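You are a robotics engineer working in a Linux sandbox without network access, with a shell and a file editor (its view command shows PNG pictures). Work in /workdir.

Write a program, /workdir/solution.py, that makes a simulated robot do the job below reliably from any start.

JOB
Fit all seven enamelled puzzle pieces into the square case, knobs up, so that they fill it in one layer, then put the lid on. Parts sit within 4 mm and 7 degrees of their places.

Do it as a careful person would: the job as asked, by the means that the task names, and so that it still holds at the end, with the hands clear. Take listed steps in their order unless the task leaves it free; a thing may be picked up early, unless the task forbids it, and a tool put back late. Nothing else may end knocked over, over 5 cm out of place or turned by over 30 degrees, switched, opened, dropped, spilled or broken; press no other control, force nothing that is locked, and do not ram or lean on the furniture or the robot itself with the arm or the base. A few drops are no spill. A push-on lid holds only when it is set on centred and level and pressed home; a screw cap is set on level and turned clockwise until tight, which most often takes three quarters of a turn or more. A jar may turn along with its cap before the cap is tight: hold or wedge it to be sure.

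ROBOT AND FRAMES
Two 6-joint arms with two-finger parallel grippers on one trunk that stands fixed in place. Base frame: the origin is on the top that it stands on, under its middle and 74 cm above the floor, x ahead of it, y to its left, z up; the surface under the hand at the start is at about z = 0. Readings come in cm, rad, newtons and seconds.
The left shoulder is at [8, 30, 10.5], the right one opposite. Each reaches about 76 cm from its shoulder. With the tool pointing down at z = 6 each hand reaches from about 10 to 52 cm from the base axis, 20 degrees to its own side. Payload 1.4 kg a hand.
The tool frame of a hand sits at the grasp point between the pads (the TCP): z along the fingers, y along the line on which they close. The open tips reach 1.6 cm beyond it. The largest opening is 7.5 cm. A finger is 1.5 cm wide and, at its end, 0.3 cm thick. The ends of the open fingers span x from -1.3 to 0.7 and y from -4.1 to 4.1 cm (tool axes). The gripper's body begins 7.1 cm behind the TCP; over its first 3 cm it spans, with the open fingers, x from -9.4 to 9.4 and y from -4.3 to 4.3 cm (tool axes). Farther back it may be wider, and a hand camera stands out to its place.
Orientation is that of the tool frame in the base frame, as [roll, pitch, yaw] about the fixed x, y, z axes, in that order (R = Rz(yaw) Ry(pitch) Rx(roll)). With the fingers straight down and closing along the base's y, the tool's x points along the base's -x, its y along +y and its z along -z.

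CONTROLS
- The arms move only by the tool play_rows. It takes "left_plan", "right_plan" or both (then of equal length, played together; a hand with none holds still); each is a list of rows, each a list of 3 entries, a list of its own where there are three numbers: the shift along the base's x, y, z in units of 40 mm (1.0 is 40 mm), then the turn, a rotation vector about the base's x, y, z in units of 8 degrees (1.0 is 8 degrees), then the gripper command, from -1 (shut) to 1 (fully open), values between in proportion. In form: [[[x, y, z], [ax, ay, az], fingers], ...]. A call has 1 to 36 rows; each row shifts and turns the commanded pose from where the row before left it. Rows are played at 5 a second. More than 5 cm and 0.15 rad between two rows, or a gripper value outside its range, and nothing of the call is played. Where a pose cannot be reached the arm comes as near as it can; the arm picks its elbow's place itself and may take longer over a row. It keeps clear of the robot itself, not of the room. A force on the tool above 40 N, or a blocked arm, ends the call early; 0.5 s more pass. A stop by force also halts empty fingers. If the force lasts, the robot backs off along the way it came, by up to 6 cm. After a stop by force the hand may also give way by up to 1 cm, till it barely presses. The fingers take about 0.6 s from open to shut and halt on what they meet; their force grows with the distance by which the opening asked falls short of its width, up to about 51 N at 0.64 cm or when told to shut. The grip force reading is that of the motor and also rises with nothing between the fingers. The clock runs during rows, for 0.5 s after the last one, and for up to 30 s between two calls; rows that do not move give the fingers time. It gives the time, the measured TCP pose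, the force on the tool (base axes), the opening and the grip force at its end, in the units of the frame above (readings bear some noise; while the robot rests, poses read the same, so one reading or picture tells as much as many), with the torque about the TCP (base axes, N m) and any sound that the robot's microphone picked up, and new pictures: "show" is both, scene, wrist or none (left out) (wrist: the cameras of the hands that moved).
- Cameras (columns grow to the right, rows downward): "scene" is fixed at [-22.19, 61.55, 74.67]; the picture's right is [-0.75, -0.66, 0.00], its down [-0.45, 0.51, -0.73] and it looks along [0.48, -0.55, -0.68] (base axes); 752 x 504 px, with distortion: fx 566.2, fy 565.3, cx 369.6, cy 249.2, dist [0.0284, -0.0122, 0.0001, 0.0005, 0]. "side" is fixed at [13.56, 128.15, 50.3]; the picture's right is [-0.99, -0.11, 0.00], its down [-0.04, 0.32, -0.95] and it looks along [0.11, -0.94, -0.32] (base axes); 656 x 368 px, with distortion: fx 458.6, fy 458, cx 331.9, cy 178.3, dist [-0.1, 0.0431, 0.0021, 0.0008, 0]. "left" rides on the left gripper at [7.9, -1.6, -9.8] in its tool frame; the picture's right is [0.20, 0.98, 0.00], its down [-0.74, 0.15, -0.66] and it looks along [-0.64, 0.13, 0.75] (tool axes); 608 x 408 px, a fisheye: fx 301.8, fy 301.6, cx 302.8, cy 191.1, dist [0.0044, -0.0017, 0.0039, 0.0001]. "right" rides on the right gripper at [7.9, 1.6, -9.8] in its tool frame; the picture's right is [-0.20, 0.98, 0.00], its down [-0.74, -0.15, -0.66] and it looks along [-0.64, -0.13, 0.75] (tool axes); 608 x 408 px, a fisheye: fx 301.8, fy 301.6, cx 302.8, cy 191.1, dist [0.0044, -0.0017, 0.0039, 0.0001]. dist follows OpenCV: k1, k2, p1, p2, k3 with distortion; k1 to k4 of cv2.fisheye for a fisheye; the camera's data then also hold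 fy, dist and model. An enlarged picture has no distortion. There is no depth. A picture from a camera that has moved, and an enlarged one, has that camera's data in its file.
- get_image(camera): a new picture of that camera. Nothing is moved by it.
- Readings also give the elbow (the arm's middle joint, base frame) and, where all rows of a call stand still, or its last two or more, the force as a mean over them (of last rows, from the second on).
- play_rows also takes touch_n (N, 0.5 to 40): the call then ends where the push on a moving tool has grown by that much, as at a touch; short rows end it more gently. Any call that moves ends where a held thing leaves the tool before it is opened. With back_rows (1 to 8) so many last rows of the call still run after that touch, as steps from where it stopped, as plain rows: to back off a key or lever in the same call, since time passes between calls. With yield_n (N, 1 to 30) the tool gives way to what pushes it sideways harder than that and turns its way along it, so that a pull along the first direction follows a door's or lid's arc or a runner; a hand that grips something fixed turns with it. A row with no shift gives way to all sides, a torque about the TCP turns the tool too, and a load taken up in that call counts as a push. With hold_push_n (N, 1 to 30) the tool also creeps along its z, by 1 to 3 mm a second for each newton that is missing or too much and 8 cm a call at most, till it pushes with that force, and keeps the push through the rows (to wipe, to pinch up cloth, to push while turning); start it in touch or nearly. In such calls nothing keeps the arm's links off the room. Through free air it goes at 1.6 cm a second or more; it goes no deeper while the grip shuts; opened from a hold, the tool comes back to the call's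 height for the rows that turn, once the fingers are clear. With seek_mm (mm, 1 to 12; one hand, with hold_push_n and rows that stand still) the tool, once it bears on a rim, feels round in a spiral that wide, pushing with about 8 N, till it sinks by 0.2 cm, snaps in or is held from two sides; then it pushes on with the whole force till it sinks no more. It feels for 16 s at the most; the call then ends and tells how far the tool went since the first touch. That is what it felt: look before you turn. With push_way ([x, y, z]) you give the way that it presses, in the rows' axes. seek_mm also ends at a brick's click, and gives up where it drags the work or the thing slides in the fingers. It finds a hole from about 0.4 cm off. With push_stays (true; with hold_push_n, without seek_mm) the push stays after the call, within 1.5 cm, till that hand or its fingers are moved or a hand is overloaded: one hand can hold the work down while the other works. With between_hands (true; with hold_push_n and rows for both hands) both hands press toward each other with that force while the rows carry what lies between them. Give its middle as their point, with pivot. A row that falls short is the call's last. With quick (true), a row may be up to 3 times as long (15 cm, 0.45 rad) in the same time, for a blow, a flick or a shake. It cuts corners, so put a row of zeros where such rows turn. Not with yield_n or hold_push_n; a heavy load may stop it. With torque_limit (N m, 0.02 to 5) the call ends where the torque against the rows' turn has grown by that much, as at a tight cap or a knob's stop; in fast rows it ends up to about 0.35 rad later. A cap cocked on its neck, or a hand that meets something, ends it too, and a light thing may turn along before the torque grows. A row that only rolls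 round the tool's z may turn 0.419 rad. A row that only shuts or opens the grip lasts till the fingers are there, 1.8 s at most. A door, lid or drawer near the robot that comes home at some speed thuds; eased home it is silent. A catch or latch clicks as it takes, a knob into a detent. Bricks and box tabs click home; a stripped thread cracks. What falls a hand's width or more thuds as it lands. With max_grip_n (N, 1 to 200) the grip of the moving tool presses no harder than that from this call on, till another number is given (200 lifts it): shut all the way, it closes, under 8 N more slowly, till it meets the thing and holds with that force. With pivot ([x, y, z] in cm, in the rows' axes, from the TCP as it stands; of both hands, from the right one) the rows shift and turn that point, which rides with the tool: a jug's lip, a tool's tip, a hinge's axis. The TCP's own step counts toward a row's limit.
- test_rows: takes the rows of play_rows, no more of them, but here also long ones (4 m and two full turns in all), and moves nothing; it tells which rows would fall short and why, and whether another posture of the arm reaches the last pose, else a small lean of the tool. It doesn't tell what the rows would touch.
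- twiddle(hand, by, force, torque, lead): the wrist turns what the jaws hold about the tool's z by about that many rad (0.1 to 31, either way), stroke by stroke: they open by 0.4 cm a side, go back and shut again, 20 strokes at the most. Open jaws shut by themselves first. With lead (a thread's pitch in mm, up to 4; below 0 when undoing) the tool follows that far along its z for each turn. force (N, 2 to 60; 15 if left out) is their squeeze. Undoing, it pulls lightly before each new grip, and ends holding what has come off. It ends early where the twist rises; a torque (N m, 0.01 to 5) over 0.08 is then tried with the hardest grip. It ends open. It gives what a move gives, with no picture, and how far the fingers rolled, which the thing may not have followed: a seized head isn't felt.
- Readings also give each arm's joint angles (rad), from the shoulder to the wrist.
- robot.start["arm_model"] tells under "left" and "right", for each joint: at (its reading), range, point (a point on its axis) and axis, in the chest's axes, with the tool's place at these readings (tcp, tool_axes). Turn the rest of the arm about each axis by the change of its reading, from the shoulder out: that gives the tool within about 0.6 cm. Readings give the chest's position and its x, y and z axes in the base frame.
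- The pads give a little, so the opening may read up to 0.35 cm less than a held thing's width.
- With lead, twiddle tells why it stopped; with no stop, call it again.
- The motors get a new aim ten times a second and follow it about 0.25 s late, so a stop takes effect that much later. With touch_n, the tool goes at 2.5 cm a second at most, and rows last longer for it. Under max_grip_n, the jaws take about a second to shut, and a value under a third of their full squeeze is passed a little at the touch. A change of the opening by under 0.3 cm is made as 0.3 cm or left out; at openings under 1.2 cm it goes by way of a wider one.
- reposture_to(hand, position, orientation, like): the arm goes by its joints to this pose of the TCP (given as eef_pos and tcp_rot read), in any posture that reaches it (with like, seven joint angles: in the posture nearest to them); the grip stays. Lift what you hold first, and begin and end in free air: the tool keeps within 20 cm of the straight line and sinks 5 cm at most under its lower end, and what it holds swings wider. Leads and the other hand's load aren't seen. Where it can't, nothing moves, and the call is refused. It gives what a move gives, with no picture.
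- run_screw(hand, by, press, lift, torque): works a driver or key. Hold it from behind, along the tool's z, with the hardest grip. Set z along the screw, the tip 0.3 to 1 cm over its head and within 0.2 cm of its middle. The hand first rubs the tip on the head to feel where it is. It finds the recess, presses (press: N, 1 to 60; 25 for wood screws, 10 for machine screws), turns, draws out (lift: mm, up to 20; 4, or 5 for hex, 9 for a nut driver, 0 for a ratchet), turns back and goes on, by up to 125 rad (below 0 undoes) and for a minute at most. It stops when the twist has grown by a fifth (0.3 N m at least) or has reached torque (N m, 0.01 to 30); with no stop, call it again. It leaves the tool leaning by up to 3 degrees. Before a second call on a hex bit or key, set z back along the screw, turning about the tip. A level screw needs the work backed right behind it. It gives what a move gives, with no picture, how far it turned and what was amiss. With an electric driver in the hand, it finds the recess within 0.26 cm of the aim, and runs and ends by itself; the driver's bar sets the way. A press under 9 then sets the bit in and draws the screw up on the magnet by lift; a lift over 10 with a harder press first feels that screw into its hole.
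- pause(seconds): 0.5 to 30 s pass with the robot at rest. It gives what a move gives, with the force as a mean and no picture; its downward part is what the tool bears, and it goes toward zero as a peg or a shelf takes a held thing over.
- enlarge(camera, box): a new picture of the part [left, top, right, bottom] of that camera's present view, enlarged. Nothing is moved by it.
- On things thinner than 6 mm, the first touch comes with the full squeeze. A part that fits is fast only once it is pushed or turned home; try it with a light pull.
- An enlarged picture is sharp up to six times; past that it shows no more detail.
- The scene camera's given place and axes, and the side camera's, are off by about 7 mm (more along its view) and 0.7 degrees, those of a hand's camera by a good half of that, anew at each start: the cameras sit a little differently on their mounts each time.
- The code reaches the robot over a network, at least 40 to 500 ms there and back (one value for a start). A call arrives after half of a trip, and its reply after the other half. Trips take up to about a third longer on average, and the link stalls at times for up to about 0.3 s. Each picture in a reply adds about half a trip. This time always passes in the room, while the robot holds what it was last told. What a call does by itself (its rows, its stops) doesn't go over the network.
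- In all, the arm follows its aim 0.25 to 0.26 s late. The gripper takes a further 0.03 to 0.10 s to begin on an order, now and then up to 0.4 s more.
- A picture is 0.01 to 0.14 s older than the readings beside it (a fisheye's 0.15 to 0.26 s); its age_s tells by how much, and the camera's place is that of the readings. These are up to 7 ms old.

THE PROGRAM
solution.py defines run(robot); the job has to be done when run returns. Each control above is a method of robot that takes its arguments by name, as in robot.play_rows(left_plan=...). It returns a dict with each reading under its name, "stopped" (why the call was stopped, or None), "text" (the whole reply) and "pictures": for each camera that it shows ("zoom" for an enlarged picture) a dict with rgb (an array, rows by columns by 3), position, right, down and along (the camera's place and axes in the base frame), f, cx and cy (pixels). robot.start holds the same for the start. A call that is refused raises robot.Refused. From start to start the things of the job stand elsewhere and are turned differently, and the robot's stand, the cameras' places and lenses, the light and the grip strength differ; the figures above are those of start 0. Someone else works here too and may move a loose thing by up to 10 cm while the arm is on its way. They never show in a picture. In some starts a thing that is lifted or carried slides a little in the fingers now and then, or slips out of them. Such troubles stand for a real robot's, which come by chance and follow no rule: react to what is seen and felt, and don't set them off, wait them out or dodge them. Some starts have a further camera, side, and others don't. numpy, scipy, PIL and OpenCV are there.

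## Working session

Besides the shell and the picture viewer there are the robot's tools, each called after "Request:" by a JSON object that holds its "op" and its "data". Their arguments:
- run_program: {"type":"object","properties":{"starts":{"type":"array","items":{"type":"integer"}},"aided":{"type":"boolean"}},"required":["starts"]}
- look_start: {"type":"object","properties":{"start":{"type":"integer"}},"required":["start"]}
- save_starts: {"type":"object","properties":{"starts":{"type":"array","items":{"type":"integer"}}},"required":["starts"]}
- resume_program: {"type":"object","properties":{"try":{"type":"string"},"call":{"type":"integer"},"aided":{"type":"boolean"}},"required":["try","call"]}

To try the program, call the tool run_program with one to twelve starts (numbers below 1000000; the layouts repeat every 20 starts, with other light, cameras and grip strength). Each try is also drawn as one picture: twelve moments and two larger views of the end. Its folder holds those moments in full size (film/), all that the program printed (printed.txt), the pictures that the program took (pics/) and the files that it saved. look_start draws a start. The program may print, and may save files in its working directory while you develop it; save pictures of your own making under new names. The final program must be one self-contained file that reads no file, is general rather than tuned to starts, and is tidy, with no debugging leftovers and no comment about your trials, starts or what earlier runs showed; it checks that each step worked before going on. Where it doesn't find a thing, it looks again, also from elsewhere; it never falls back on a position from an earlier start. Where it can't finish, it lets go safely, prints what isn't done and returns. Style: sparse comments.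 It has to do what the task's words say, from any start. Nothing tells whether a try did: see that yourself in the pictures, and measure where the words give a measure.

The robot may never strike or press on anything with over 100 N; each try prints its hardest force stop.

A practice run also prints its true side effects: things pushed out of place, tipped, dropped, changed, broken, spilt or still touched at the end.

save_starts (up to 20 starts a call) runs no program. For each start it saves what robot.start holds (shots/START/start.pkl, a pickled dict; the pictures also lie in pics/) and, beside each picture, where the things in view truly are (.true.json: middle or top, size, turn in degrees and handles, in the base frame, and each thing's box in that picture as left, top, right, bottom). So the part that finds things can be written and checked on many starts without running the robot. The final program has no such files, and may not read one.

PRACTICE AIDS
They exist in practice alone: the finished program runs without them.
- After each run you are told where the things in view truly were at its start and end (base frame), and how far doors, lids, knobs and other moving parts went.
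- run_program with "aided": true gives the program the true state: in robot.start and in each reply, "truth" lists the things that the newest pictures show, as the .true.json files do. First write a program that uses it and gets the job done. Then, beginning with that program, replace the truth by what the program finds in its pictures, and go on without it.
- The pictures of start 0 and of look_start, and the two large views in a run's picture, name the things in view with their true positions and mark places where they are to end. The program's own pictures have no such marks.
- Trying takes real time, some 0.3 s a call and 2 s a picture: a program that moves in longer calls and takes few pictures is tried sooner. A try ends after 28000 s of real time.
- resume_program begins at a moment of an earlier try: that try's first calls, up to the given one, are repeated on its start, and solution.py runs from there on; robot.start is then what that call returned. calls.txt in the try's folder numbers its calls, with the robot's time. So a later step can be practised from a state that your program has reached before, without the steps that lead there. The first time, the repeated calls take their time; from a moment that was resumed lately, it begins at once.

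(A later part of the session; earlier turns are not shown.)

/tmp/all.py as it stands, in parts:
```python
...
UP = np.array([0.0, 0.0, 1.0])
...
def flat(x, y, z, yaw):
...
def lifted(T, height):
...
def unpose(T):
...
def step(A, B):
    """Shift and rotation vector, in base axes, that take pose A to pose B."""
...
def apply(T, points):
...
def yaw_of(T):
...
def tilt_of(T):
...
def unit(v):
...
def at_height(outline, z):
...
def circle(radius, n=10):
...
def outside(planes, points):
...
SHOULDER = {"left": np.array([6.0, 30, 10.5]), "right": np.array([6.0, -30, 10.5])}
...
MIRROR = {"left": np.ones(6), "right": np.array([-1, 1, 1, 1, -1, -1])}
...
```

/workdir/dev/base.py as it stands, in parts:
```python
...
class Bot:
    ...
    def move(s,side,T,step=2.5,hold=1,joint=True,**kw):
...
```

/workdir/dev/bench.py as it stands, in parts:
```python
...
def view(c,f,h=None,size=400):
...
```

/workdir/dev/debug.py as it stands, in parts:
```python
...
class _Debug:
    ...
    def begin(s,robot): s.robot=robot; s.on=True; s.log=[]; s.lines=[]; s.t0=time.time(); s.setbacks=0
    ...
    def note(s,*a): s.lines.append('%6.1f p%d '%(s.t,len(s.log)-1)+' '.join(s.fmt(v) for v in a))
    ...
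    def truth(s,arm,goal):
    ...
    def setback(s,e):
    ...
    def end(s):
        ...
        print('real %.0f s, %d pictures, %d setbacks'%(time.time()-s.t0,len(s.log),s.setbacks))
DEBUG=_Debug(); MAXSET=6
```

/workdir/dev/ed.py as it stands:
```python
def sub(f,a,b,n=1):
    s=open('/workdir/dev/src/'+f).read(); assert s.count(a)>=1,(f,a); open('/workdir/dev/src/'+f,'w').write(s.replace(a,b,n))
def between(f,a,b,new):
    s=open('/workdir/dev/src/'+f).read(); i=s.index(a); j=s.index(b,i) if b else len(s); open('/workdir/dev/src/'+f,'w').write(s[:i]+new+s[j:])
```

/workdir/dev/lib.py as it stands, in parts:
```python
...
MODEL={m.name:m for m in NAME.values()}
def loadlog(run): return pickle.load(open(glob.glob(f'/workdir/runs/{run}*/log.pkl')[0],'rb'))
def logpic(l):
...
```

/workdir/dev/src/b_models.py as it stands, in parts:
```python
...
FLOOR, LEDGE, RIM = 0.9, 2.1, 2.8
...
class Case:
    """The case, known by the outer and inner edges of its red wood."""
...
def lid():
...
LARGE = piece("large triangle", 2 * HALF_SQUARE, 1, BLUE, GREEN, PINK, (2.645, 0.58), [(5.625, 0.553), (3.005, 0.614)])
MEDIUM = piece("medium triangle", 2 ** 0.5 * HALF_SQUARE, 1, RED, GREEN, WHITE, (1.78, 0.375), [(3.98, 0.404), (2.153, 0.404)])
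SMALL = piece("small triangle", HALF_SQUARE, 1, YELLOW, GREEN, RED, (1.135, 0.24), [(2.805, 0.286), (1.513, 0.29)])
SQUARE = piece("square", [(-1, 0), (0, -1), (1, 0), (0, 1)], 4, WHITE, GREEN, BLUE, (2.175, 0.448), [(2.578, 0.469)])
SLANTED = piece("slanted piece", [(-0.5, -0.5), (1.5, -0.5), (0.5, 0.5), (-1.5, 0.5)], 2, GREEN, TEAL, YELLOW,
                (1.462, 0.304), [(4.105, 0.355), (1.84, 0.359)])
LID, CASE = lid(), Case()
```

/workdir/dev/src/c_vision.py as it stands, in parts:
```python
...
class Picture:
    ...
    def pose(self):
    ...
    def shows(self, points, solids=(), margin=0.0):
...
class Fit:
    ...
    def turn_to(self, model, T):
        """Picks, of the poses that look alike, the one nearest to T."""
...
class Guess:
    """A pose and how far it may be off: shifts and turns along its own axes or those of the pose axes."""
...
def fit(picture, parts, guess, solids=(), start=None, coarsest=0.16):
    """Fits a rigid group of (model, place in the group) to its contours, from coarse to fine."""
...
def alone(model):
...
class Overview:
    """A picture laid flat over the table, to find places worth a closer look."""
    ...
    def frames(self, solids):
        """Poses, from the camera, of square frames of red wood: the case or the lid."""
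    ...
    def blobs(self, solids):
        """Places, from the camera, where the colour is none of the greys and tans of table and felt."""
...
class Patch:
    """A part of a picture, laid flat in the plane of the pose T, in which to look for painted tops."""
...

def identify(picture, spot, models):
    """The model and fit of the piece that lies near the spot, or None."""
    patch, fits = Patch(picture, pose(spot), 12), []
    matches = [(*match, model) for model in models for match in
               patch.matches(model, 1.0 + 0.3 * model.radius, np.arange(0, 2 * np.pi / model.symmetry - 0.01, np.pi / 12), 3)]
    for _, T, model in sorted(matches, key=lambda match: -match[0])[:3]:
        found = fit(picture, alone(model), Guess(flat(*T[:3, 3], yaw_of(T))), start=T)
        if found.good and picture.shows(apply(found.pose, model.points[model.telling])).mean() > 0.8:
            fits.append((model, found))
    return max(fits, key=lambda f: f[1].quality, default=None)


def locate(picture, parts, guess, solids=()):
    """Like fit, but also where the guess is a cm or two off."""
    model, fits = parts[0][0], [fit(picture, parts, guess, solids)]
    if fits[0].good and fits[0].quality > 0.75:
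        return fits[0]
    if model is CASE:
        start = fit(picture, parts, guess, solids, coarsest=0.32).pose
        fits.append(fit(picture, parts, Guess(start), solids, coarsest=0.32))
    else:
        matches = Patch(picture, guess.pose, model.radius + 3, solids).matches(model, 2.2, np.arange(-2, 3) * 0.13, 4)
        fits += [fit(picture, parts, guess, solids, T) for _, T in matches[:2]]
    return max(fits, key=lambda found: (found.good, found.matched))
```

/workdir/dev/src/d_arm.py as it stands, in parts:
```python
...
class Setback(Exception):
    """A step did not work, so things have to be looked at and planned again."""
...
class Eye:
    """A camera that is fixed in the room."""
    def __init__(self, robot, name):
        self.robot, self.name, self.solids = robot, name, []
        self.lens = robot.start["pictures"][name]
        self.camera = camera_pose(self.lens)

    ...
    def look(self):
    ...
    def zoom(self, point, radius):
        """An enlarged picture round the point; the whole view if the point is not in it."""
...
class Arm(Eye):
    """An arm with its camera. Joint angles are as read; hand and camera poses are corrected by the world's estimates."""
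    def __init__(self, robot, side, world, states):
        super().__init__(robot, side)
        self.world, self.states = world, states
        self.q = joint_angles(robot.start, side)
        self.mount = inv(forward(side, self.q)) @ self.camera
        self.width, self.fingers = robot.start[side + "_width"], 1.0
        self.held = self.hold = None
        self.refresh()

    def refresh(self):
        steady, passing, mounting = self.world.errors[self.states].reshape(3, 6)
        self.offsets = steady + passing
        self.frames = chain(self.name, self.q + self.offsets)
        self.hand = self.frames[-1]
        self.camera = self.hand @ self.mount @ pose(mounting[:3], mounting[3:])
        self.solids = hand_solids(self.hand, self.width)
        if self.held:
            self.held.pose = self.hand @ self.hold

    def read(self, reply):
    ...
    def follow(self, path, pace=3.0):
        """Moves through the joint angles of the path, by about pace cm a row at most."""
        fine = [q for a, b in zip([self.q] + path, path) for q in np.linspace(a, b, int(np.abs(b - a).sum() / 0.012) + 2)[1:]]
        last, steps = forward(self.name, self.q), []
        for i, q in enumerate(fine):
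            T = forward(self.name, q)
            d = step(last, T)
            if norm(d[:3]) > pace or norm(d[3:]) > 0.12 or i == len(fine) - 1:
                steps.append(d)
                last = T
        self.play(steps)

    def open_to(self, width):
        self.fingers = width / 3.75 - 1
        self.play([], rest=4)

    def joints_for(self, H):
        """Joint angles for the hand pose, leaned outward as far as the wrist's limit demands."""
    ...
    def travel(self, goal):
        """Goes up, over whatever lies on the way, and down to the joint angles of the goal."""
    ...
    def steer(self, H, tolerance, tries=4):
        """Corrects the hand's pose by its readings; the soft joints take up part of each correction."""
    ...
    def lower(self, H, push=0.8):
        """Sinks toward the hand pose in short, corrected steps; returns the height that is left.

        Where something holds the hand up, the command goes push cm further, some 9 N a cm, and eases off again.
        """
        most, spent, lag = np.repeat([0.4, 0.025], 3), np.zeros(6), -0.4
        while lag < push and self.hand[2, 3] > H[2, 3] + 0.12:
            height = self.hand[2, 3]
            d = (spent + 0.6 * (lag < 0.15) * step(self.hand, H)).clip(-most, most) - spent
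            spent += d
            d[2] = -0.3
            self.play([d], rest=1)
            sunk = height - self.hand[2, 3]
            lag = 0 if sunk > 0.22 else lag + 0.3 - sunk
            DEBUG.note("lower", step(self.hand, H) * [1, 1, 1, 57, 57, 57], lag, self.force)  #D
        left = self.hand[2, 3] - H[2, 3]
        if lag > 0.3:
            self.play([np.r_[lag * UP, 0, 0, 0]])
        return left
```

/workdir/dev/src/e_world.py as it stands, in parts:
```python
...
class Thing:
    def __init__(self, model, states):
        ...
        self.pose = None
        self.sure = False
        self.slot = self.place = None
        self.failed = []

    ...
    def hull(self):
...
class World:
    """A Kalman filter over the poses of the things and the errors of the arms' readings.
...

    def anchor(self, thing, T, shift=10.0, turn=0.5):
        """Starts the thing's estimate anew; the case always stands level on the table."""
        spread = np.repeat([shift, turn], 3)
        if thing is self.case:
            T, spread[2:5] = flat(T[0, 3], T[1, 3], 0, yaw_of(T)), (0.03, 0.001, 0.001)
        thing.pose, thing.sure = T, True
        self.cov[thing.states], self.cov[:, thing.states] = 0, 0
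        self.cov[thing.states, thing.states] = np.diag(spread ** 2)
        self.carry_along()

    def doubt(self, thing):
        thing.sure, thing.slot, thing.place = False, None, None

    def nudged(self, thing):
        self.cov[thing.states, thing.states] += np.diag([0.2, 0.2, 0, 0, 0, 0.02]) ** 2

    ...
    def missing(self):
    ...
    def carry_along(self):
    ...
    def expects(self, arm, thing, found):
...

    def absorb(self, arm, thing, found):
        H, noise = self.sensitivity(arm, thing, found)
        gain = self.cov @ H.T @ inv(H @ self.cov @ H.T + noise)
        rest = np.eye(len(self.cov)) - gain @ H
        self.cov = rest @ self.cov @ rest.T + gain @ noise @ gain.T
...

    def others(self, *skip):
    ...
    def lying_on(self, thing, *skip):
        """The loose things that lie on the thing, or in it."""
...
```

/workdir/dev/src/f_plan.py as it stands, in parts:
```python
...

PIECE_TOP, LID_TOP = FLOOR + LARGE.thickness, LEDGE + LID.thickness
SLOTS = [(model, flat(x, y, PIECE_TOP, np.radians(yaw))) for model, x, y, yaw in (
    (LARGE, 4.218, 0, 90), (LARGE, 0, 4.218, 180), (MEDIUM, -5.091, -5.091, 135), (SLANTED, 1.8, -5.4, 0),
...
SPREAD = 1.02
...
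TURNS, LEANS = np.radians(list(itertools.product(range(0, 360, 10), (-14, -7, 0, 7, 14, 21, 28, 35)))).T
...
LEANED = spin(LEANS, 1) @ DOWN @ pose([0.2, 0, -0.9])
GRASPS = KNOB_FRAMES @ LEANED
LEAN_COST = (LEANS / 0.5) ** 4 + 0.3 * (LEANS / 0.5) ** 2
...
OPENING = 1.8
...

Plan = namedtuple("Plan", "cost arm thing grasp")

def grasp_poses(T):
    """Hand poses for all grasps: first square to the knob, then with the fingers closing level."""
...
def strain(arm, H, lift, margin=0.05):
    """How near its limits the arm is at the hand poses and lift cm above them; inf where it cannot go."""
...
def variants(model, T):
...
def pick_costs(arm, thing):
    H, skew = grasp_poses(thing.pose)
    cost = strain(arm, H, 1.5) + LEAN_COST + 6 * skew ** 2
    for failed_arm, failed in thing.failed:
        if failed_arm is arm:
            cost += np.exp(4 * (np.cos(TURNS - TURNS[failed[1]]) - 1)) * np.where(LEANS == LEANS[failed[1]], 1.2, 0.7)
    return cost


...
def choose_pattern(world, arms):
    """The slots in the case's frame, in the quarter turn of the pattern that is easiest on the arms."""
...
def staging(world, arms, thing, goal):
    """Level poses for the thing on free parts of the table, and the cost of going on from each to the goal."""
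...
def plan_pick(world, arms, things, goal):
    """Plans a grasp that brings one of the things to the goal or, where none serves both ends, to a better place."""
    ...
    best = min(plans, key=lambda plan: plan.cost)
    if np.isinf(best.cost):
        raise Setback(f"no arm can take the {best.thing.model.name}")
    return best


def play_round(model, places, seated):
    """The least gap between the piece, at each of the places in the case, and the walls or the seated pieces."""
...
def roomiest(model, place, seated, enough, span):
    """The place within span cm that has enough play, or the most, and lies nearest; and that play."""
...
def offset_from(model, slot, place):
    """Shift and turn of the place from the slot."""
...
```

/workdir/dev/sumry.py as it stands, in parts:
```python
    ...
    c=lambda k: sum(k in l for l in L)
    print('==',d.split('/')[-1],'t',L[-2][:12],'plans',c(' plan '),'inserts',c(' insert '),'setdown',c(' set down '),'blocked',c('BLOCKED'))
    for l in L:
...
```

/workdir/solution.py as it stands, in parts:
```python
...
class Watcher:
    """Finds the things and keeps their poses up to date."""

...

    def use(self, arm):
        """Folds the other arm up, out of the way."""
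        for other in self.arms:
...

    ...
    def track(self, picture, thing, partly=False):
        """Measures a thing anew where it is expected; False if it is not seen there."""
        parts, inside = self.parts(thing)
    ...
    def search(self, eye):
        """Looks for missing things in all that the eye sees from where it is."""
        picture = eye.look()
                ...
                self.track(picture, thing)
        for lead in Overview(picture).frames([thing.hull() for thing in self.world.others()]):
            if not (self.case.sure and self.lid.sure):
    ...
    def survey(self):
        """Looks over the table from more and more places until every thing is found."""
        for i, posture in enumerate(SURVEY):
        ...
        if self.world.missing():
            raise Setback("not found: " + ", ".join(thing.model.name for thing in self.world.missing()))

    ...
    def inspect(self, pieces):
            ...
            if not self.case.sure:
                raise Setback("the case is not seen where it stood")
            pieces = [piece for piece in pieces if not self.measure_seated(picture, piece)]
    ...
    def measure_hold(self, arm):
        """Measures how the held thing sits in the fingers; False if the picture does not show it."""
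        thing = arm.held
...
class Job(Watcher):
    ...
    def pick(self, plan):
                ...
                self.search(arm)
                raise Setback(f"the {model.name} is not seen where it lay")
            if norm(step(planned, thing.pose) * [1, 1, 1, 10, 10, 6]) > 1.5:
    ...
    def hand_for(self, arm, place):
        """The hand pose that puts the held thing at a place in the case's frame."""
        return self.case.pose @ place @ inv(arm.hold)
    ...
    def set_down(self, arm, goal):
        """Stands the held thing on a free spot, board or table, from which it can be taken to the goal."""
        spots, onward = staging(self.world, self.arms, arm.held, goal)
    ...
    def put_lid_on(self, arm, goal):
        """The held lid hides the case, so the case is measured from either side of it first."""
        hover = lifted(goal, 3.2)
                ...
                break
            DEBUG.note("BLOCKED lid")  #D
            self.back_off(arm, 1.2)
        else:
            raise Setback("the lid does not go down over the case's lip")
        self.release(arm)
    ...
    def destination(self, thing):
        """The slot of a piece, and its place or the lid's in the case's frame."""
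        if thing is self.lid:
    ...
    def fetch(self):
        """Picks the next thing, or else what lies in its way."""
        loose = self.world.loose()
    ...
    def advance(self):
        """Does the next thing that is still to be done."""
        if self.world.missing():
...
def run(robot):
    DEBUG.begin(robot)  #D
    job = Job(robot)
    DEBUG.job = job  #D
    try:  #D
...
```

```bash
. /workdir/dev/env.sh; cp -r src src_old4; cat > /tmp/e.py <<'E'
import sys; sys.path.insert(0,'/workdir/dev')
from ed import *
# ---- vision
between('c_vision.py','def identify(','def locate(','''def identify(picture, spot, models, reach=None):
    """Models and fits of the things that lie near the spot, the best first."""
    patch, matches, fits = Patch(picture, pose(spot), max(model.radius for model in models) + (reach or 3) + 1), [], []
    for model in models:
        yaws = np.arange(0, 2 * np.pi / model.symmetry - 0.01, np.pi / 12)
        matches += [(*match, model) for match in patch.matches(model, reach or 1.0 + 0.3 * model.radius, yaws, 3)]
    for _, T, model in sorted(matches, key=lambda match: -match[0])[:3]:
        found = fit(picture, alone(model), Guess(flat(*T[:3, 3], yaw_of(T)), (1.5, 1.5, 1.5, 0.3, 0.3, 0.2)), start=T)
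        if found.good and picture.shows(apply(found.pose, model.points[model.telling])).mean() > 0.7:
            fits.append((model, found))
    fits.sort(key=lambda f: -f[1].quality)
    return [f for i, f in enumerate(fits) if all(norm(step(f[1].pose, g[1].pose)[:2]) > 2 for g in fits[:i])]


''')
# ---- arm
sub('d_arm.py','''        self.held = self.hold = None
''','''        self.held = self.seen = self.hold = None
        self.lag = 0.0
''')
sub('d_arm.py','''            self.held.pose = self.hand @ self.hold
''','''            self.held.pose = self.camera @ self.seen
            self.hold = inv(self.hand) @ self.held.pose

    def carry(self, thing, T):
        """Notes that the thing is in the fingers, at the pose T; it rides with the camera from now on."""
        self.held, self.seen = thing, inv(self.camera) @ T
        self.refresh()
''')
sub('d_arm.py','''        fine = [q for a, b''','''        self.ease()
        fine = [q for a, b''')
sub('d_arm.py','''        self.fingers = width / 3.75 - 1
''','''        self.fingers = width / 3.75 - 1
''')
sub('d_arm.py','''Where something holds the hand up, the command goes push cm further, some 9 N a cm, and eases off again.''','''Where something holds the hand up, the command goes push cm further, some 9 N a cm, till the next move.''')
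between('d_arm.py','''        left = self.hand[2, 3] - H[2, 3]
''',None,'''        self.lag = lag
        return self.hand[2, 3] - H[2, 3]

    def ease(self):
        lag, self.lag = self.lag, 0.0
        if lag > 0.3:
            self.play([np.r_[0.7 * lag * UP, 0, 0, 0]])

    def rise(self, height=3.0):
        self.follow([self.joints_for(lifted(self.hand, up)) for up in np.linspace(0, height, 4)[1:]], pace=1.0)


''')
# ---- world
sub('e_world.py','''        self.sure = False
''','''        self.sure = self.lead = False
''')
sub('e_world.py','''        thing.pose, thing.sure = T, True
''','''        thing.pose, thing.sure, thing.lead = T, True, False
''')
sub('e_world.py','''    def anchor(self, thing, T, shift=10.0, turn=0.5):''','''    def anchor(self, thing, T):''')
sub('e_world.py','np.repeat([shift, turn], 3)','np.repeat([10.0, 0.5], 3)')
sub('e_world.py','''        thing.sure, thing.slot, thing.place = False, None, None
''','''        """The thing has to be found again; its last pose is the lead."""
        thing.sure, thing.lead, thing.slot, thing.place = False, True, None, None
''')
sub('e_world.py','''    def absorb(self, arm, thing, found):
''','''    def absorb(self, arm, thing, found):
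        if not (thing.sure and self.expects(arm, thing, found)):
            self.anchor(thing, found.pose)
''')
# ---- plan
sub('f_plan.py','''    cost = strain(arm, H, 1.5) + LEAN_COST + 6 * skew ** 2
''','''    cost = strain(arm, H, 1.5) + LEAN_COST + 6 * skew ** 2
    if thing.model.symmetry < 4:
        cost += 0.35 * np.cos(TURNS) ** 2
''')
sub('f_plan.py','''    if np.isinf(best.cost):
''','''    if np.isinf(best.cost):
        world.doubt(best.thing)
''')
sub('f_plan.py','''Plan = namedtuple''','''Plan = namedtuple''')
E
python /tmp/e.py
cat > src/g_task.py <<'E'


# ----------------------------------------------------------------- the job

# Joint angles of the left arm; those of the right are their mirror image.
PARKED = np.array([0, -0.4, 0.9, 1.4, 0, 0])
SURVEY = np.array([(0.3, -0.1, 1.7, 1.3, -0.9, -1.4), (0.1, -0.4, 1.5, 1.4, 0, -1.2), (-0.3, -0.1, 1.7, 1.1, 0.9, 1.9),
                   (-0.7, -0.45, 1.6, 1.4, -0.1, -1.9), (-0.1, -0.2, 1.3, 1.4, 0, -1.5), (0, -0.3, 1.5, 1.4, 0, 0),
                   (0, 0.3, 1.3, 1.4, -0.5, -1.6), (-0.3, 0.4, 1.2, 1.4, 0.6, 1.7)])
# How far a thing may shift and turn in the fingers, along the hand's axes: when it slides, and otherwise.
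SLIDING, STEADY = (0.5, 0.1, 0.5, 0.015, 0.1, 0.1), (0.1, 0.1, 0.1, 0.01, 0.015, 0.015)


class Watcher:
    """Finds the things and keeps their poses up to date."""

    def __init__(self, robot):
        self.world = World()
        self.case, self.lid = self.world.case, self.world.lid
        self.arms = [Arm(robot, side, self.world, slice(18 * i, 18 * i + 18)) for i, side in enumerate(SHOULDER)]
        self.fixed = [Eye(robot, name) for name in ("scene", "side") if name in robot.start["pictures"]]
        self.active = self.slots = None

    def use(self, arm):
        """Folds the other arm up, out of the way."""
        for other in self.arms:
            parked = PARKED * MIRROR[other.name]
            if other is not arm and np.abs(other.q - parked).max() > 0.1:
                other.travel(parked)
        self.active = arm

    def inside(self, thing):
        return self.world.seated() if thing is self.case else []

    def locate(self, picture, thing, T):
        inside = self.inside(thing)
        parts = alone(thing.model) + [(piece.model, piece.place) for piece in inside]
        return locate(picture, parts, Guess(T), self.world.solids(thing, *inside))

    def track(self, picture, thing, partly=False):
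        """Measures a thing anew where it is expected; False if it is not seen there."""
        found = self.locate(picture, thing, thing.pose)
        DEBUG.note("track", thing.model.name, found.good, found.quality, found.matched)  #D
        seen = found.good or partly and found.quality > 0.45 and self.world.expects(picture.eye, thing, found)
        if seen:
            self.world.absorb(picture.eye, thing, found)
        return seen

    def register(self, eye, model, found):
        """Books a fit to the known thing that it shows, or else to a missing one. The far cameras only give leads."""
        if eye in self.fixed:
            ray = found.pose[:3, 3] - eye.camera[:3, 3]
            found.pose = pose(ray * (model.thickness + FLOOR / 2 - found.pose[2, 3]) / ray[2]) @ found.pose

        def distance(thing):
            return np.inf if thing.pose is None else norm(step(thing.pose, found.pose)[:3])

        kin = [thing for thing in self.world.things if thing.model is model]
        DEBUG.note("found", eye.name, model.name, found.quality, found.pose[:3, 3], [t.sure for t in kin])  #D
        for thing in sorted(kin, key=lambda thing: (not thing.sure, distance(thing))):
            if thing.pose is not None and not self.inside(thing):
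                found.turn_to(model, thing.pose)
            if eye in self.fixed:
                if not thing.sure and not thing.lead:
                    thing.pose, thing.lead = found.pose, True
                if distance(thing) < 4:
                    return
            elif thing.place is not None or thing is eye.held:
                if distance(thing) < 1.3:
                    return
            elif not thing.sure or distance(thing) < 1.5 or self.world.expects(eye, thing, found):
                return self.world.absorb(eye, thing, found)

    def examine_frame(self, eye, T):
        close = eye.zoom(T[:3, 3] + 2 * UP, 13)
        found = self.locate(close, self.lid, lifted(T, 3.2))
        if found.good:
            return self.register(eye, LID, found)
        turns = variants(CASE, T) if self.inside(self.case) else [T]
        found = max((self.locate(close, self.case, turned) for turned in turns), key=lambda f: (f.good, f.matched))
        if found.good:
            self.register(eye, CASE, found)

    def search(self, eye):
        """Looks for missing things in all that the eye sees from where it is."""
        picture = eye.look()
        for thing in self.world.others(*self.world.seated(), eye.held) if eye in self.arms else []:
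            if picture.shows(apply(thing.pose, thing.model.corners)).mean() > 0.7:
                self.track(picture, thing)
        overview = Overview(picture)
        for lead in overview.frames([thing.hull() for thing in self.world.others()]):
            if not (self.case.sure and self.lid.sure):
                self.examine_frame(eye, eye.camera @ lead)
        known = [thing.hull() for thing in self.world.others(self.case)] + (self.case.solids() if self.case.sure else [])
        for lead in Overview(picture).blobs(known):
            spot = (eye.camera @ lead)[:3, 3]
            taken = any(outside(thing.hull(), spot) < 0.3 for thing in self.world.others(self.case))
            if not taken and not all(piece.sure for piece in self.world.pieces):
                for model, found in identify(eye.zoom(spot, 8), spot, (LARGE, MEDIUM, SMALL, SQUARE, SLANTED)):
                    self.register(eye, model, found)

    def from_above(self, thing, count):
        """Takes a camera over the thing from one side after another, with a held thing out of its view."""
        arms = [arm for arm in self.arms if arm.held] or self.arms
        aside = arms[0].held.model.radius + 3 if arms[0].held else 0
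        H = flat(*thing.pose[:2, 3], 10, 0) @ pose(turn=np.outer(TURNS, UP)) @ pose([0, aside, 2]) @ LEANED
        costs = {arm: strain(arm, H, 0) + LEAN_COST + 0.5 * (arm is not self.active) for arm in arms}
        for _ in range(count):
            arm = min(arms, key=lambda arm: costs[arm].min())
            best = costs[arm].argmin()
            if np.isinf(costs[arm][best]):
                return
            for cost in costs.values():
                cost += 2 * np.exp(2 * (np.cos(TURNS - TURNS[best]) - 1))
            self.use(arm)
            if not arm.held:
                arm.fingers = 1.0
            arm.travel(arm.joints_for(H[best]))
            yield arm

    def follow_leads(self):
        """Looks closely where missing things were last seen, also on top of other things."""
        for thing in self.world.things:
            if not thing.lead:
                continue
            thing.lead, (x, y) = False, thing.pose[:2, 3]
            for arm in self.from_above(thing, 3):
                self.search(arm)
                for height in () if thing is self.case else (0.8, 3.3):
                    spot = np.array([x, y, height + thing.model.thickness])
                    if not thing.sure:
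                        for model, found in identify(arm.zoom(spot, thing.model.radius + 4), spot, [thing.model], 5):
                            self.register(arm, model, found)
                if thing.sure:
                    break

    def survey(self):
        """Looks over the table from more and more places until every thing is found."""
        self.follow_leads()
        for i, posture in enumerate(SURVEY):
            if self.world.missing() and i in ((0, 4) if self.slots else (3, 6)):
                self.use(self.active if self.active.held else None)
                for eye in self.fixed:
                    self.search(eye)
                self.follow_leads()
            for arm in sorted(self.arms, key=lambda arm: (bool(arm.held), arm is not self.active)):
                if not self.world.missing() and (self.slots or i > 1):
                    return
                self.use(arm)
                arm.travel(posture * MIRROR[arm.name])
                self.search(arm)
        for piece in self.world.seated() if not self.case.sure else []:
            self.world.doubt(piece)
        if self.world.missing():
            raise Setback("not found: " + ", ".join(thing.model.name for thing in self.world.missing()))

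    def measure_case(self, picture, partly=False):
        if not self.track(picture, self.case, partly):
            self.world.doubt(self.case)
            raise Setback("the case is not seen where it stood")
        return picture

    def measure_seated(self, picture, piece):
        """1 if the piece is seen lying in its slot, -1 if not, 0 if the picture shows too little of it."""
        model, solids, slot = piece.model, self.world.solids(piece), self.slots[piece.slot][1]
        if picture.shows(apply(piece.pose, model.points[model.telling]), solids).mean() < 0.6:
            return 0
        free = fit(picture, alone(model), Guess(piece.pose, (0.5, 0.5, 0.7, 0.15, 0.15, 0.1)), solids)
        level = fit(picture, alone(model), Guess(piece.pose, (1, 1, 0.002, 0.0005, 0.0005, 0.1)), solids)
        rise = np.abs(apply(inv(piece.pose) @ free.pose, at_height(model.outline, 0))[:, 2]).max()
        off = offset_from(model, slot, inv(self.case.pose) @ level.pose)
        DEBUG.note("seated", model.name, free.good, free.quality, (inv(self.case.pose) @ level.pose - slot)[:2, 3], off[5] * 57, "rise", rise)  #D
        if not free.good or rise > 0.6 or norm(off[:2]) > 0.4 or off[5] > 0.1:
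            return -1
        self.world.seat(piece, piece.slot, level.pose)
        return 1

    def inspect(self, votes, needed):
        """Looks at seated pieces from above until the views agree; those not seen in their slots have to be found anew."""
        def open_cases():
            return [piece for piece in votes if -3 < votes[piece] < needed]

        for arm in self.from_above(self.case, 5 if open_cases() else 0):
            picture = self.measure_case(arm.zoom(self.case.pose[:3, 3], CASE.radius))
            for piece in open_cases():
                votes[piece] += self.measure_seated(picture, piece)
            if not open_cases():
                break
        for piece in votes:
            if votes[piece] < 1:
                self.world.doubt(piece)
        if self.world.missing():
            raise Setback(f"the {self.world.missing()[0].model.name} is not seen in its slot")

    def check_seated(self, arm, *newest):
        """Measures the case and the pieces in it; looks closer at any that seem out of place."""
        picture = self.measure_case(arm.look())
        votes = {piece: self.measure_seated(picture, piece) for piece in self.world.seated()}
        self.inspect({piece: vote for piece, vote in votes.items() if vote < 0 or piece in newest}, 1)

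    def measure_hold(self, arm):
        """Measures how the held thing sits in the fingers; False if the picture does not show it."""
        thing = arm.held
        picture = arm.zoom(thing.pose[:3, 3], thing.model.radius + 0.5)
        found = locate(picture, alone(thing.model), Guess(thing.pose, SLIDING, arm.hand))
        DEBUG.note("hold", found.good, found.quality, found.matched, step(inv(arm.hand) @ thing.pose, inv(arm.hand) @ found.pose) * [1, 1, 1, 57, 57, 57], apply(inv(arm.hand) @ found.pose, UP[None]))  #D
        if found.good:
            miss, steady = unpose(inv(thing.pose) @ found.pose), Guess(thing.pose, STEADY, arm.hand).info
            blend = np.linalg.solve(found.info + steady, found.info @ miss)
            arm.carry(thing, found.pose if miss @ steady @ blend > 12 else thing.pose @ pose(blend[:3], blend[3:]))
        return found.good


class Job(Watcher):
    def __init__(self, robot):
        super().__init__(robot)
        self.deliveries = self.surveys = 0
        self.inspected = self.closed = False

    def pick(self, plan):
        arm, thing = plan.arm, plan.thing
        model, planned = thing.model, thing.pose

        def above(height):
            return pose(height * thing.pose[:3, 2]) @ grasp_poses(thing.pose)[0][plan.grasp]

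        self.use(arm)
        arm.fingers = (2 * model.knob_radius + OPENING) / 3.75 - 1
        arm.travel(arm.joints_for(above(5.5)))
        for height in (model.top + 0.5, None):
            if not self.track(arm.zoom(thing.pose[:3, 3], model.radius + 1), thing):
                thing.failed.append((arm, plan.grasp))
                self.world.doubt(thing)
                raise Setback(f"the {model.name} is not seen where it lay")
            if norm(step(planned, thing.pose) * [1, 1, 1, 10, 10, 6]) > 1.5:
                return
            if height:
                arm.steer(above(height), 0.2, 2)
        thing.failed.append((arm, plan.grasp))
        arm.steer(above(model.top + 0.3), 0.15, 2)
        for height in (1.2, 0.5, 0):
            arm.steer(above(height), 0, 1)
        arm.steer(above(0), 0.1, 2)
        arm.open_to(0)
        DEBUG.note("gripped", arm.width, step(arm.hand, above(0)))  #D
        arm.carry(thing, arm.hand @ inv(GRASPS[plan.grasp[1]]))
        self.deliveries = 0
        arm.rise(2.2)
        self.measure_hold(arm)

    def hand_for(self, arm, place):
        """The hand pose that puts the held thing at a place in the case's frame."""
        return self.case.pose @ place @ inv(arm.hold)

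    def off(self, thing, place):
        """How far the thing's corners are from where they would be at the place, in the case's axes."""
        corners = at_height(thing.model.outline, 0)
        return apply(inv(self.case.pose) @ thing.pose, corners) - apply(place, corners)

    def align(self, arm, place, tolerance):
        """Steers by sight until the held thing hangs at the place."""
        for _ in range(3):
            arm.steer(self.hand_for(arm, place), 0.11, 3)
            seen = self.measure_hold(arm)
            if arm.held is not self.lid:
                self.measure_case(arm.look(), partly=True)
            off = norm(self.off(arm.held, place) * [1, 1, 0.3], axis=1).max()
            DEBUG.note("align", self.off(arm.held, place).mean(0), off)  #D
            if seen and off < tolerance:
                break
        if not seen:
            raise Setback(f"the {arm.held.model.name} is not seen in the fingers")

    def release(self, arm):
        arm.ease()
        thing, arm.held = arm.held, None
        self.world.anchor(thing, thing.pose)
        arm.open_to(2 * thing.model.knob_radius + 1.2)

    def insert(self, arm, slot, goal):
        piece, model, depth = arm.held, arm.held.model, RIM - FLOOR
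        arm.travel(arm.joints_for(self.hand_for(arm, flat(0, 0, PIECE_TOP + 4.6, yaw_of(goal)))))
        self.check_seated(arm)
        seated = self.world.seated()
        final = roomiest(model, pose(goal[:3, 3] * [SPREAD - 1, SPREAD - 1, 0]) @ goal, seated, 0.03, 0.12)[0]
        entry, play = roomiest(model, final, seated, 0.25, 0.4)
        DEBUG.note("insert", model.name, (final - goal)[:2, 3], (entry - goal)[:2, 3], play)  #D
        if play < 0.02 and self.deliveries > 2:
            worst = min(seated, key=lambda other: play_round(model, goal, [other]))
            self.world.doubt(worst)
            raise Setback(f"the {worst.model.name} leaves no room")
        # The camera judges depth least well, so later attempts aim a little nearer to it or farther from it.
        toward = (entry @ inv(arm.hold))[:3, 0] * [1, 1, 0]
        entry = pose(toward * (0, 0, 0.15, -0.15)[self.deliveries - 1]) @ entry
        arm.travel(arm.joints_for(self.hand_for(arm, lifted(entry, depth + 1.1))))
        self.align(arm, lifted(entry, depth + 1.1), 0.3)
        free = arm.lower(self.hand_for(arm, lifted(entry, depth + 0.4))) < 0.3
        if free:
            arm.steer(self.hand_for(arm, lifted(entry, depth + 0.35)), 0.1, 3)
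            free = arm.lower(self.hand_for(arm, lifted(entry, 0.9))) < 0.3
        self.world.nudged(self.case)
        if free:
            arm.steer(self.hand_for(arm, lifted(final, 0.8)), 0.15, 1)
            arm.lower(self.hand_for(arm, lifted(final, -0.6)), 0.5)
        self.measure_hold(arm)
        DEBUG.note("down", free, self.off(piece, final)[:, 2], self.off(piece, final).mean(0))  #D
        if self.off(piece, final)[:, 2].max() > 0.9:
            arm.rise(depth + 1.3 - self.off(piece, final)[:, 2].mean())
            raise Setback(f"the {model.name} does not go into its slot")
        self.release(arm)
        self.world.seat(piece, slot, piece.pose)
        arm.rise()
        self.check_seated(arm, piece)

    def set_down(self, arm, goal):
        """Stands the held thing on a free spot, board or table, from which it can be taken to the goal."""
        thing = arm.held
        spots, onward = staging(self.world, self.arms, thing, goal)
        H = spots @ inv(arm.hold)
        H = H[(strain(arm, H, 1, 0).clip(max=30) + onward).argmin()]
        DEBUG.note("set down", thing.model.name, H[:3, 3])  #D
        arm.travel(arm.joints_for(lifted(H, 1.0)))
        arm.lower(lifted(H, -1.5), 0.5)
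        self.release(arm)
        arm.rise()
        if not self.track(arm.zoom(thing.pose[:3, 3], thing.model.radius + 1), thing):
            self.world.doubt(thing)

    def lid_is_home(self, goal):
        off = self.off(self.lid, goal)
        DEBUG.note("lid", off[:, 2], off.mean(0))  #D
        return off[:, 2].max() < 0.5 and norm(off.mean(0)[:2]) < 1

    def put_lid_on(self, arm, goal):
        """The held lid hides the case, so the case is measured from either side of it first."""
        hover = lifted(goal, 3.2)
        aside = unit(self.hand_for(arm, hover)[:3, 1] * [1, 1, 0])
        aside *= np.sign(aside @ (arm.hand - self.case.pose)[:3, 3])
        for distance in (14, 9, -9):
            arm.travel(arm.joints_for(pose(distance * aside) @ self.hand_for(arm, hover)))
            self.measure_hold(arm)
            self.measure_case(arm.look(), partly=distance < 14)
        arm.travel(arm.joints_for(self.hand_for(arm, hover)))
        for shift in np.r_[np.zeros((1, 2)), circle(0.3, 6)[[0, 3, 1, 4, 2, 5]]]:
            aim = pose([*shift, 0]) @ goal
            self.align(arm, lifted(aim, 1.5), 0.2)
            DEBUG.truth(arm, goal)  #D
            arm.lower(self.hand_for(arm, lifted(aim, -0.8)), 1.5)
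            self.measure_hold(arm)
            DEBUG.truth(arm, goal)  #D
            if self.lid_is_home(goal):
                break
            DEBUG.note("BLOCKED lid")  #D
            arm.rise(1.4)
        else:
            raise Setback("the lid does not go down over the case's lip")
        self.release(arm)
        arm.rise()
        if not self.track(arm.look(), self.lid):
            self.world.doubt(self.lid)
        self.closed = self.lid.sure and self.lid_is_home(goal)
        DEBUG.truth(arm, goal)  #D

    def destination(self, thing):
        """The slot of a piece, and its place or the lid's in the case's frame."""
        if thing is self.lid:
            return None, pose(LID_TOP * UP)
        taken = [piece.slot for piece in self.world.pieces]
        return next((i, place) for i, (model, place) in enumerate(self.slots) if model is thing.model and i not in taken)

    def fetch(self):
        """Picks the next thing, or else what lies in its way."""
        loose = self.world.loose()
        first = min(loose, key=lambda piece: self.destination(piece)[0], default=self.lid)
        things = self.world.lying_on(self.case)[:1] or [thing for thing in loose + [self.lid] if thing.model is first.model]
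        things = [thing for thing in things if not self.world.lying_on(thing)] or self.world.lying_on(things[0])[:1]
        plan = plan_pick(self.world, self.arms, things, self.case.pose @ self.destination(things[0])[1])
        DEBUG.note("plan", plan.thing.model.name, plan.arm.name, plan.cost, plan.grasp[0], np.degrees([TURNS[plan.grasp[1]], LEANS[plan.grasp[1]]]), plan.thing.pose[:3, 3])  #D
        self.pick(plan)

    def deliver(self, arm):
        """Takes the held thing to the case or, where the hold or the case does not allow that, sets it down."""
        self.use(arm)
        thing = arm.held
        slot, place = self.destination(thing)
        places = variants(thing.model, place)
        costs = strain(arm, self.hand_for(arm, places), 2.4, -0.01)
        ready = not self.world.lying_on(self.case, thing) and (thing is not self.lid or self.inspected)
        firm = abs(apply(arm.hold, UP[None])[0, 0] + 0.2) < thing.model.knob_radius
        self.deliveries += 1
        if not (ready and firm) or np.isinf(costs.min()) or self.deliveries > 4:
            self.set_down(arm, self.case.pose @ place)
        elif thing is self.lid:
            self.put_lid_on(arm, places[costs.argmin()])
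        else:
            self.inspected = False
            self.insert(arm, slot, places[costs.argmin()])

    def advance(self):
        """Does the next thing that is still to be done."""
        if self.world.missing():
            self.surveys += 1
            self.survey()
        self.surveys = 0
        self.slots = self.slots or choose_pattern(self.world, self.arms)
        holding = [arm for arm in self.arms if arm.held]
        if holding:
            self.deliver(holding[0])
        elif self.world.loose() or self.inspected or self.world.lying_on(self.case):
            self.fetch()
        else:
            self.inspect(dict.fromkeys(self.world.pieces, 0), 2)
            self.inspected = True

    def withdraw(self):
        for arm in self.arms:
            if arm.held:
                self.set_down(arm, arm.held.pose)
        self.use(None)

    def attempt(self, action):
        try:
            action()
        except Setback as setback:
            print(f"Setback: {setback}.")
            DEBUG.setback(setback)  #D
            return False
        return True

    def work(self):
        for _ in range(100):
            self.attempt(self.advance)
            if self.closed or self.surveys > 2:
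                break
        if not any(self.attempt(self.withdraw) for _ in range(4)):
            print("Not done: the hands could not be withdrawn.")
        for piece in self.world.loose():
            print(f"Not done: a {piece.model.name} is not in its place.")
        print("Done: all pieces are in the case and the lid is on." if self.closed else "Not done: the lid is not on.")


def run(robot):
    DEBUG.begin(robot)  #D
    job = Job(robot)
    DEBUG.job = job  #D
    try:  #D
        job.work()  #D
    finally:  #D
        DEBUG.end()  #D
    Job(robot).work()  #F
E
python - <<'E'
import sys; sys.path.insert(0,'/workdir/dev')
from ed import *
sub('g_task.py','''    job = Job(robot)
''','''    job = Job(robot)  #D
''')
sub('e_world.py','''    def nudged(''','''    def seat(self, piece, slot, T):
        place = inv(self.case.pose) @ T
        piece.slot, piece.place = slot, flat(*place[:2, 3], PIECE_TOP, yaw_of(place))
        self.carry_along()

    def nudged(''')
sub('f_plan.py','PIECE_TOP, LID_TOP = FLOOR + LARGE.thickness, LEDGE + LID.thickness\n','')
sub('b_models.py','LID, CASE = lid(), Case()\n','LID, CASE = lid(), Case()\nPIECE_TOP, LID_TOP = FLOOR + LARGE.thickness, LEDGE + LID.thickness\n')
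sub('g_task.py','''        overview = Overview(picture)
        for lead in overview.frames(''','''        for lead in Overview(picture).frames(''')
E
sed -i 's/MAXSET=6/MAXSET=14/' debug.py; python build.py; cat > t_ident.py <<'E'
from lib import *
tot=collections=None
import collections
R=collections.Counter()
for run in sys.argv[1:]:
    L=loadlog(run); notes=open(glob.glob(f'/workdir/runs/{run}*/notes.txt')[0]).read().split('\n')
    last=int([l for l in notes if ' plan ' in l][0].split()[1][1:])
    TH=[(MODEL[n],T) for n,T,s,pl in L[last+1]['things']]
    for i in range(last+1):
        l=L[i]
        if l['data'].get('model')=='fisheye' or 'dist' in l['data'] and np.any(l['data']['dist']): continue
        p=logpic(l); d=l['data']; ray=p.pose[:3,:3]@np.r_[(p.size/2-[d['cx'],d['cy']])/d['f'],1]; spot=p.pose[:3,3]+ray*(2.2-p.pose[2,3])/ray[2]
        m,T=min(TH,key=lambda t:norm(t[1][:2,3]-spot[:2])); dist=norm(T[:2,3]-spot[:2])
        old=[n for n in notes if f' p{i} found' in n]
        t=time.time(); r=identify(p,spot,(LARGE,MEDIUM,SMALL,SQUARE,SLANTED))
        print(run[-3:],i,l['eye'],'%-9s %.1f'%(m.name[:9],dist),'tilt %2.0f'%(tilt_of(T)*57),'old',old[0].split('found')[1].split('[')[0][6:].strip() if old else '-','| new',[(a.name[:6],round(f.quality,2),round(norm(step(T,f.pose)[:3]),1)) for a,f in r],'%.1fs'%(time.time()-t))
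E
python t_ident.py 021_start200 021_start201 021_start202 021_start205 | sed 's/np.float64//g' | cut -c1-130
```

```text
1545 lines
200 1 left case      2.5 tilt  0 old case 0.81 | new [] 0.9s
200 2 left slanted p 1.5 tilt  1 old slanted piece 0.83 | new [('slante', 0.92, (0.2))] 0.8s
200 3 left large tri 2.4 tilt  0 old - | new [] 0.7s
200 4 left medium tr 2.8 tilt 14 old medium triangle 0.84 | new [('medium', 0.98, (0.2))] 0.7s
200 5 left case      11.5 tilt  0 old - | new [] 0.5s
200 7 right lid       5.6 tilt  0 old - | new [] 0.5s
200 8 right lid       6.5 tilt  0 old - | new [] 0.6s
200 9 right lid       5.4 tilt  0 old - | new [] 0.5s
200 11 right lid       6.2 tilt  0 old - | new [] 0.6s
200 12 right lid       6.3 tilt  0 old - | new [] 0.6s
200 13 right small tri 9.0 tilt  4 old - | new [] 0.6s
200 14 right small tri 2.1 tilt  3 old small triangle 0.99 | new [] 0.5s
200 15 right small tri 4.4 tilt  4 old small triangle 0.99 | new [] 0.4s
200 17 left large tri 3.0 tilt  8 old large triangle 1.00 | new [('large ', 0.99, (0.1))] 0.5s
200 18 left large tri 3.8 tilt  0 old - | new [('large ', 1.0, (1.4))] 0.5s
200 19 left square    3.3 tilt 15 old square 1.00 | new [] 0.5s
200 22 right lid       6.6 tilt  0 old - | new [] 0.5s
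200 23 right lid       6.9 tilt  0 old - | new [] 0.5s
200 25 scene small tri 8.1 tilt  4 old - | new [] 0.6s
200 26 scene large tri 2.3 tilt  0 old large triangle 1.00 | new [('large ', 0.99, (1.4))] 0.5s
200 28 side lid       2.9 tilt  0 old lid 0.94 | new [] 0.5s
201 1 left case      3.3 tilt  0 old case 0.79 | new [] 0.5s
201 2 left slanted p 2.4 tilt  3 old slanted piece 0.88 | new [('slante', 0.98, (1.0))] 0.5s
201 3 left large tri 4.2 tilt  1 old - | new [] 0.5s
201 4 left medium tr 1.2 tilt 10 old medium triangle 0.93 | new [('medium', 0.97, (1.3))] 0.5s
201 5 left small tri 11.8 tilt  1 old - | new [] 0.5s
201 7 right lid       4.4 tilt  1 old - | new [] 0.5s
201 8 right lid       5.6 tilt  1 old - | new [] 0.5s
201 9 right lid       7.6 tilt  1 old - | new [] 0.5s
201 10 right lid       6.9 tilt  1 old - | new [] 0.5s
201 11 right lid       1.8 tilt  1 old - | new [] 0.5s
201 12 right small tri 3.1 tilt  1 old - | new [] 0.5s
201 14 right lid       10.1 tilt  1 old - | new [] 0.5s
201 15 right lid       11.3 tilt  1 old - | new [] 0.5s
201 16 right small tri 2.7 tilt  3 old small triangle 0.96 | new [] 0.4s
201 18 left large tri 4.3 tilt  1 old - | new [] 0.4s
201 19 left square    1.8 tilt  2 old square 1.00 | new [('square', 1.0, (0.1))] 0.6s
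201 21 left large tri 3.6 tilt 10 old - | new [] 0.5s
201 22 left large tri 4.8 tilt 10 old - | new [] 0.5s
201 24 right lid       11.3 tilt  1 old - | new [] 0.5s
201 26 scene lid       0.9 tilt  1 old lid 1.00 | new [] 0.4s
201 27 scene large tri 2.7 tilt  1 old large triangle 0.89 | new [('large ', 0.99, (0.2))] 0.5s
201 28 scene large tri 2.9 tilt 10 old large triangle 0.92 | new [('large ', 0.99, (0.4))] 0.5s
201 29 scene small tri 0.9 tilt  1 old small triangle 0.99 | new [('small ', 0.83, (3.0))] 0.5s
202 1 left case      1.3 tilt  0 old case 0.66 | new [] 0.5s
202 2 left large tri 1.1 tilt  0 old large triangle 0.99 | new [('large ', 1.0, (0.4))] 0.5s
202 3 left slanted p 1.0 tilt  1 old slanted piece 0.68 | new [('slante', 0.96, (0.5))] 0.5s
202 4 left medium tr 2.4 tilt  1 old medium triangle 0.63 | new [('medium', 0.92, (0.4))] 0.5s
202 5 left slanted p 22.6 tilt  1 old - | new [] 0.5s
202 6 left square    17.9 tilt 14 old - | new [] 0.6s
202 7 left square    17.5 tilt 14 old - | new [] 0.6s
202 8 left slanted p 14.3 tilt  1 old - | new [] 0.5s
202 9 left medium tr 6.8 tilt  1 old - | new [] 0.6s
202 12 right lid       5.0 tilt  1 old lid 1.00 | new [] 0.5s
202 13 right small tri 3.2 tilt  2 old small triangle 0.97 | new [] 0.5s
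202 14 right small tri 2.5 tilt  3 old small triangle 0.96 | new [('small ', 0.87, (0.1))] 0.4s
202 16 left large tri 0.5 tilt  8 old large triangle 0.57 | new [('large ', 0.89, (1.1))] 0.5s
202 17 left square    3.9 tilt 14 old square 1.00 | new [] 0.5s
205 1 left case      0.1 tilt  0 old case 0.78 | new [] 0.5s
205 2 left case      6.3 tilt  0 old - | new [] 0.5s
205 3 left lid       4.1 tilt  1 old lid 1.00 | new [] 0.5s
205 4 left small tri 2.3 tilt 23 old small triangle 0.92 | new [('small ', 0.92, (3.3))] 0.4s
205 5 left medium tr 3.3 tilt  1 old - | new [('medium', 0.98, (1.0))] 0.5s
205 6 left medium tr 1.0 tilt  1 old - | new [('medium', 0.99, (1.0))] 0.5s
205 9 right small tri 2.3 tilt 21 old small triangle 1.00 | new [('small ', 0.93, (0.3))] 0.5s
205 11 left large tri 3.3 tilt  1 old large triangle 0.99 | new [('large ', 1.0, (0.2))] 0.6s
205 12 left large tri 2.0 tilt  1 old large triangle 0.99 | new [('large ', 0.99, (0.1))] 0.6s
205 13 left slanted p 3.7 tilt  2 old - | new [('slante', 0.98, (3.9))] 0.5s
205 14 left square    1.3 tilt 13 old square 1.00 | new [('square', 1.0, (0.2))] 0.6s
205 15 left medium tr 4.4 tilt  1 old medium triangle 0.66 | new [] 0.7s
205 19 scene slanted p 4.4 tilt  2 old slanted piece 0.67 | new [('slante', 0.89, (1.5)), ('slante', 0.86, (4.4))] 0.7s
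```

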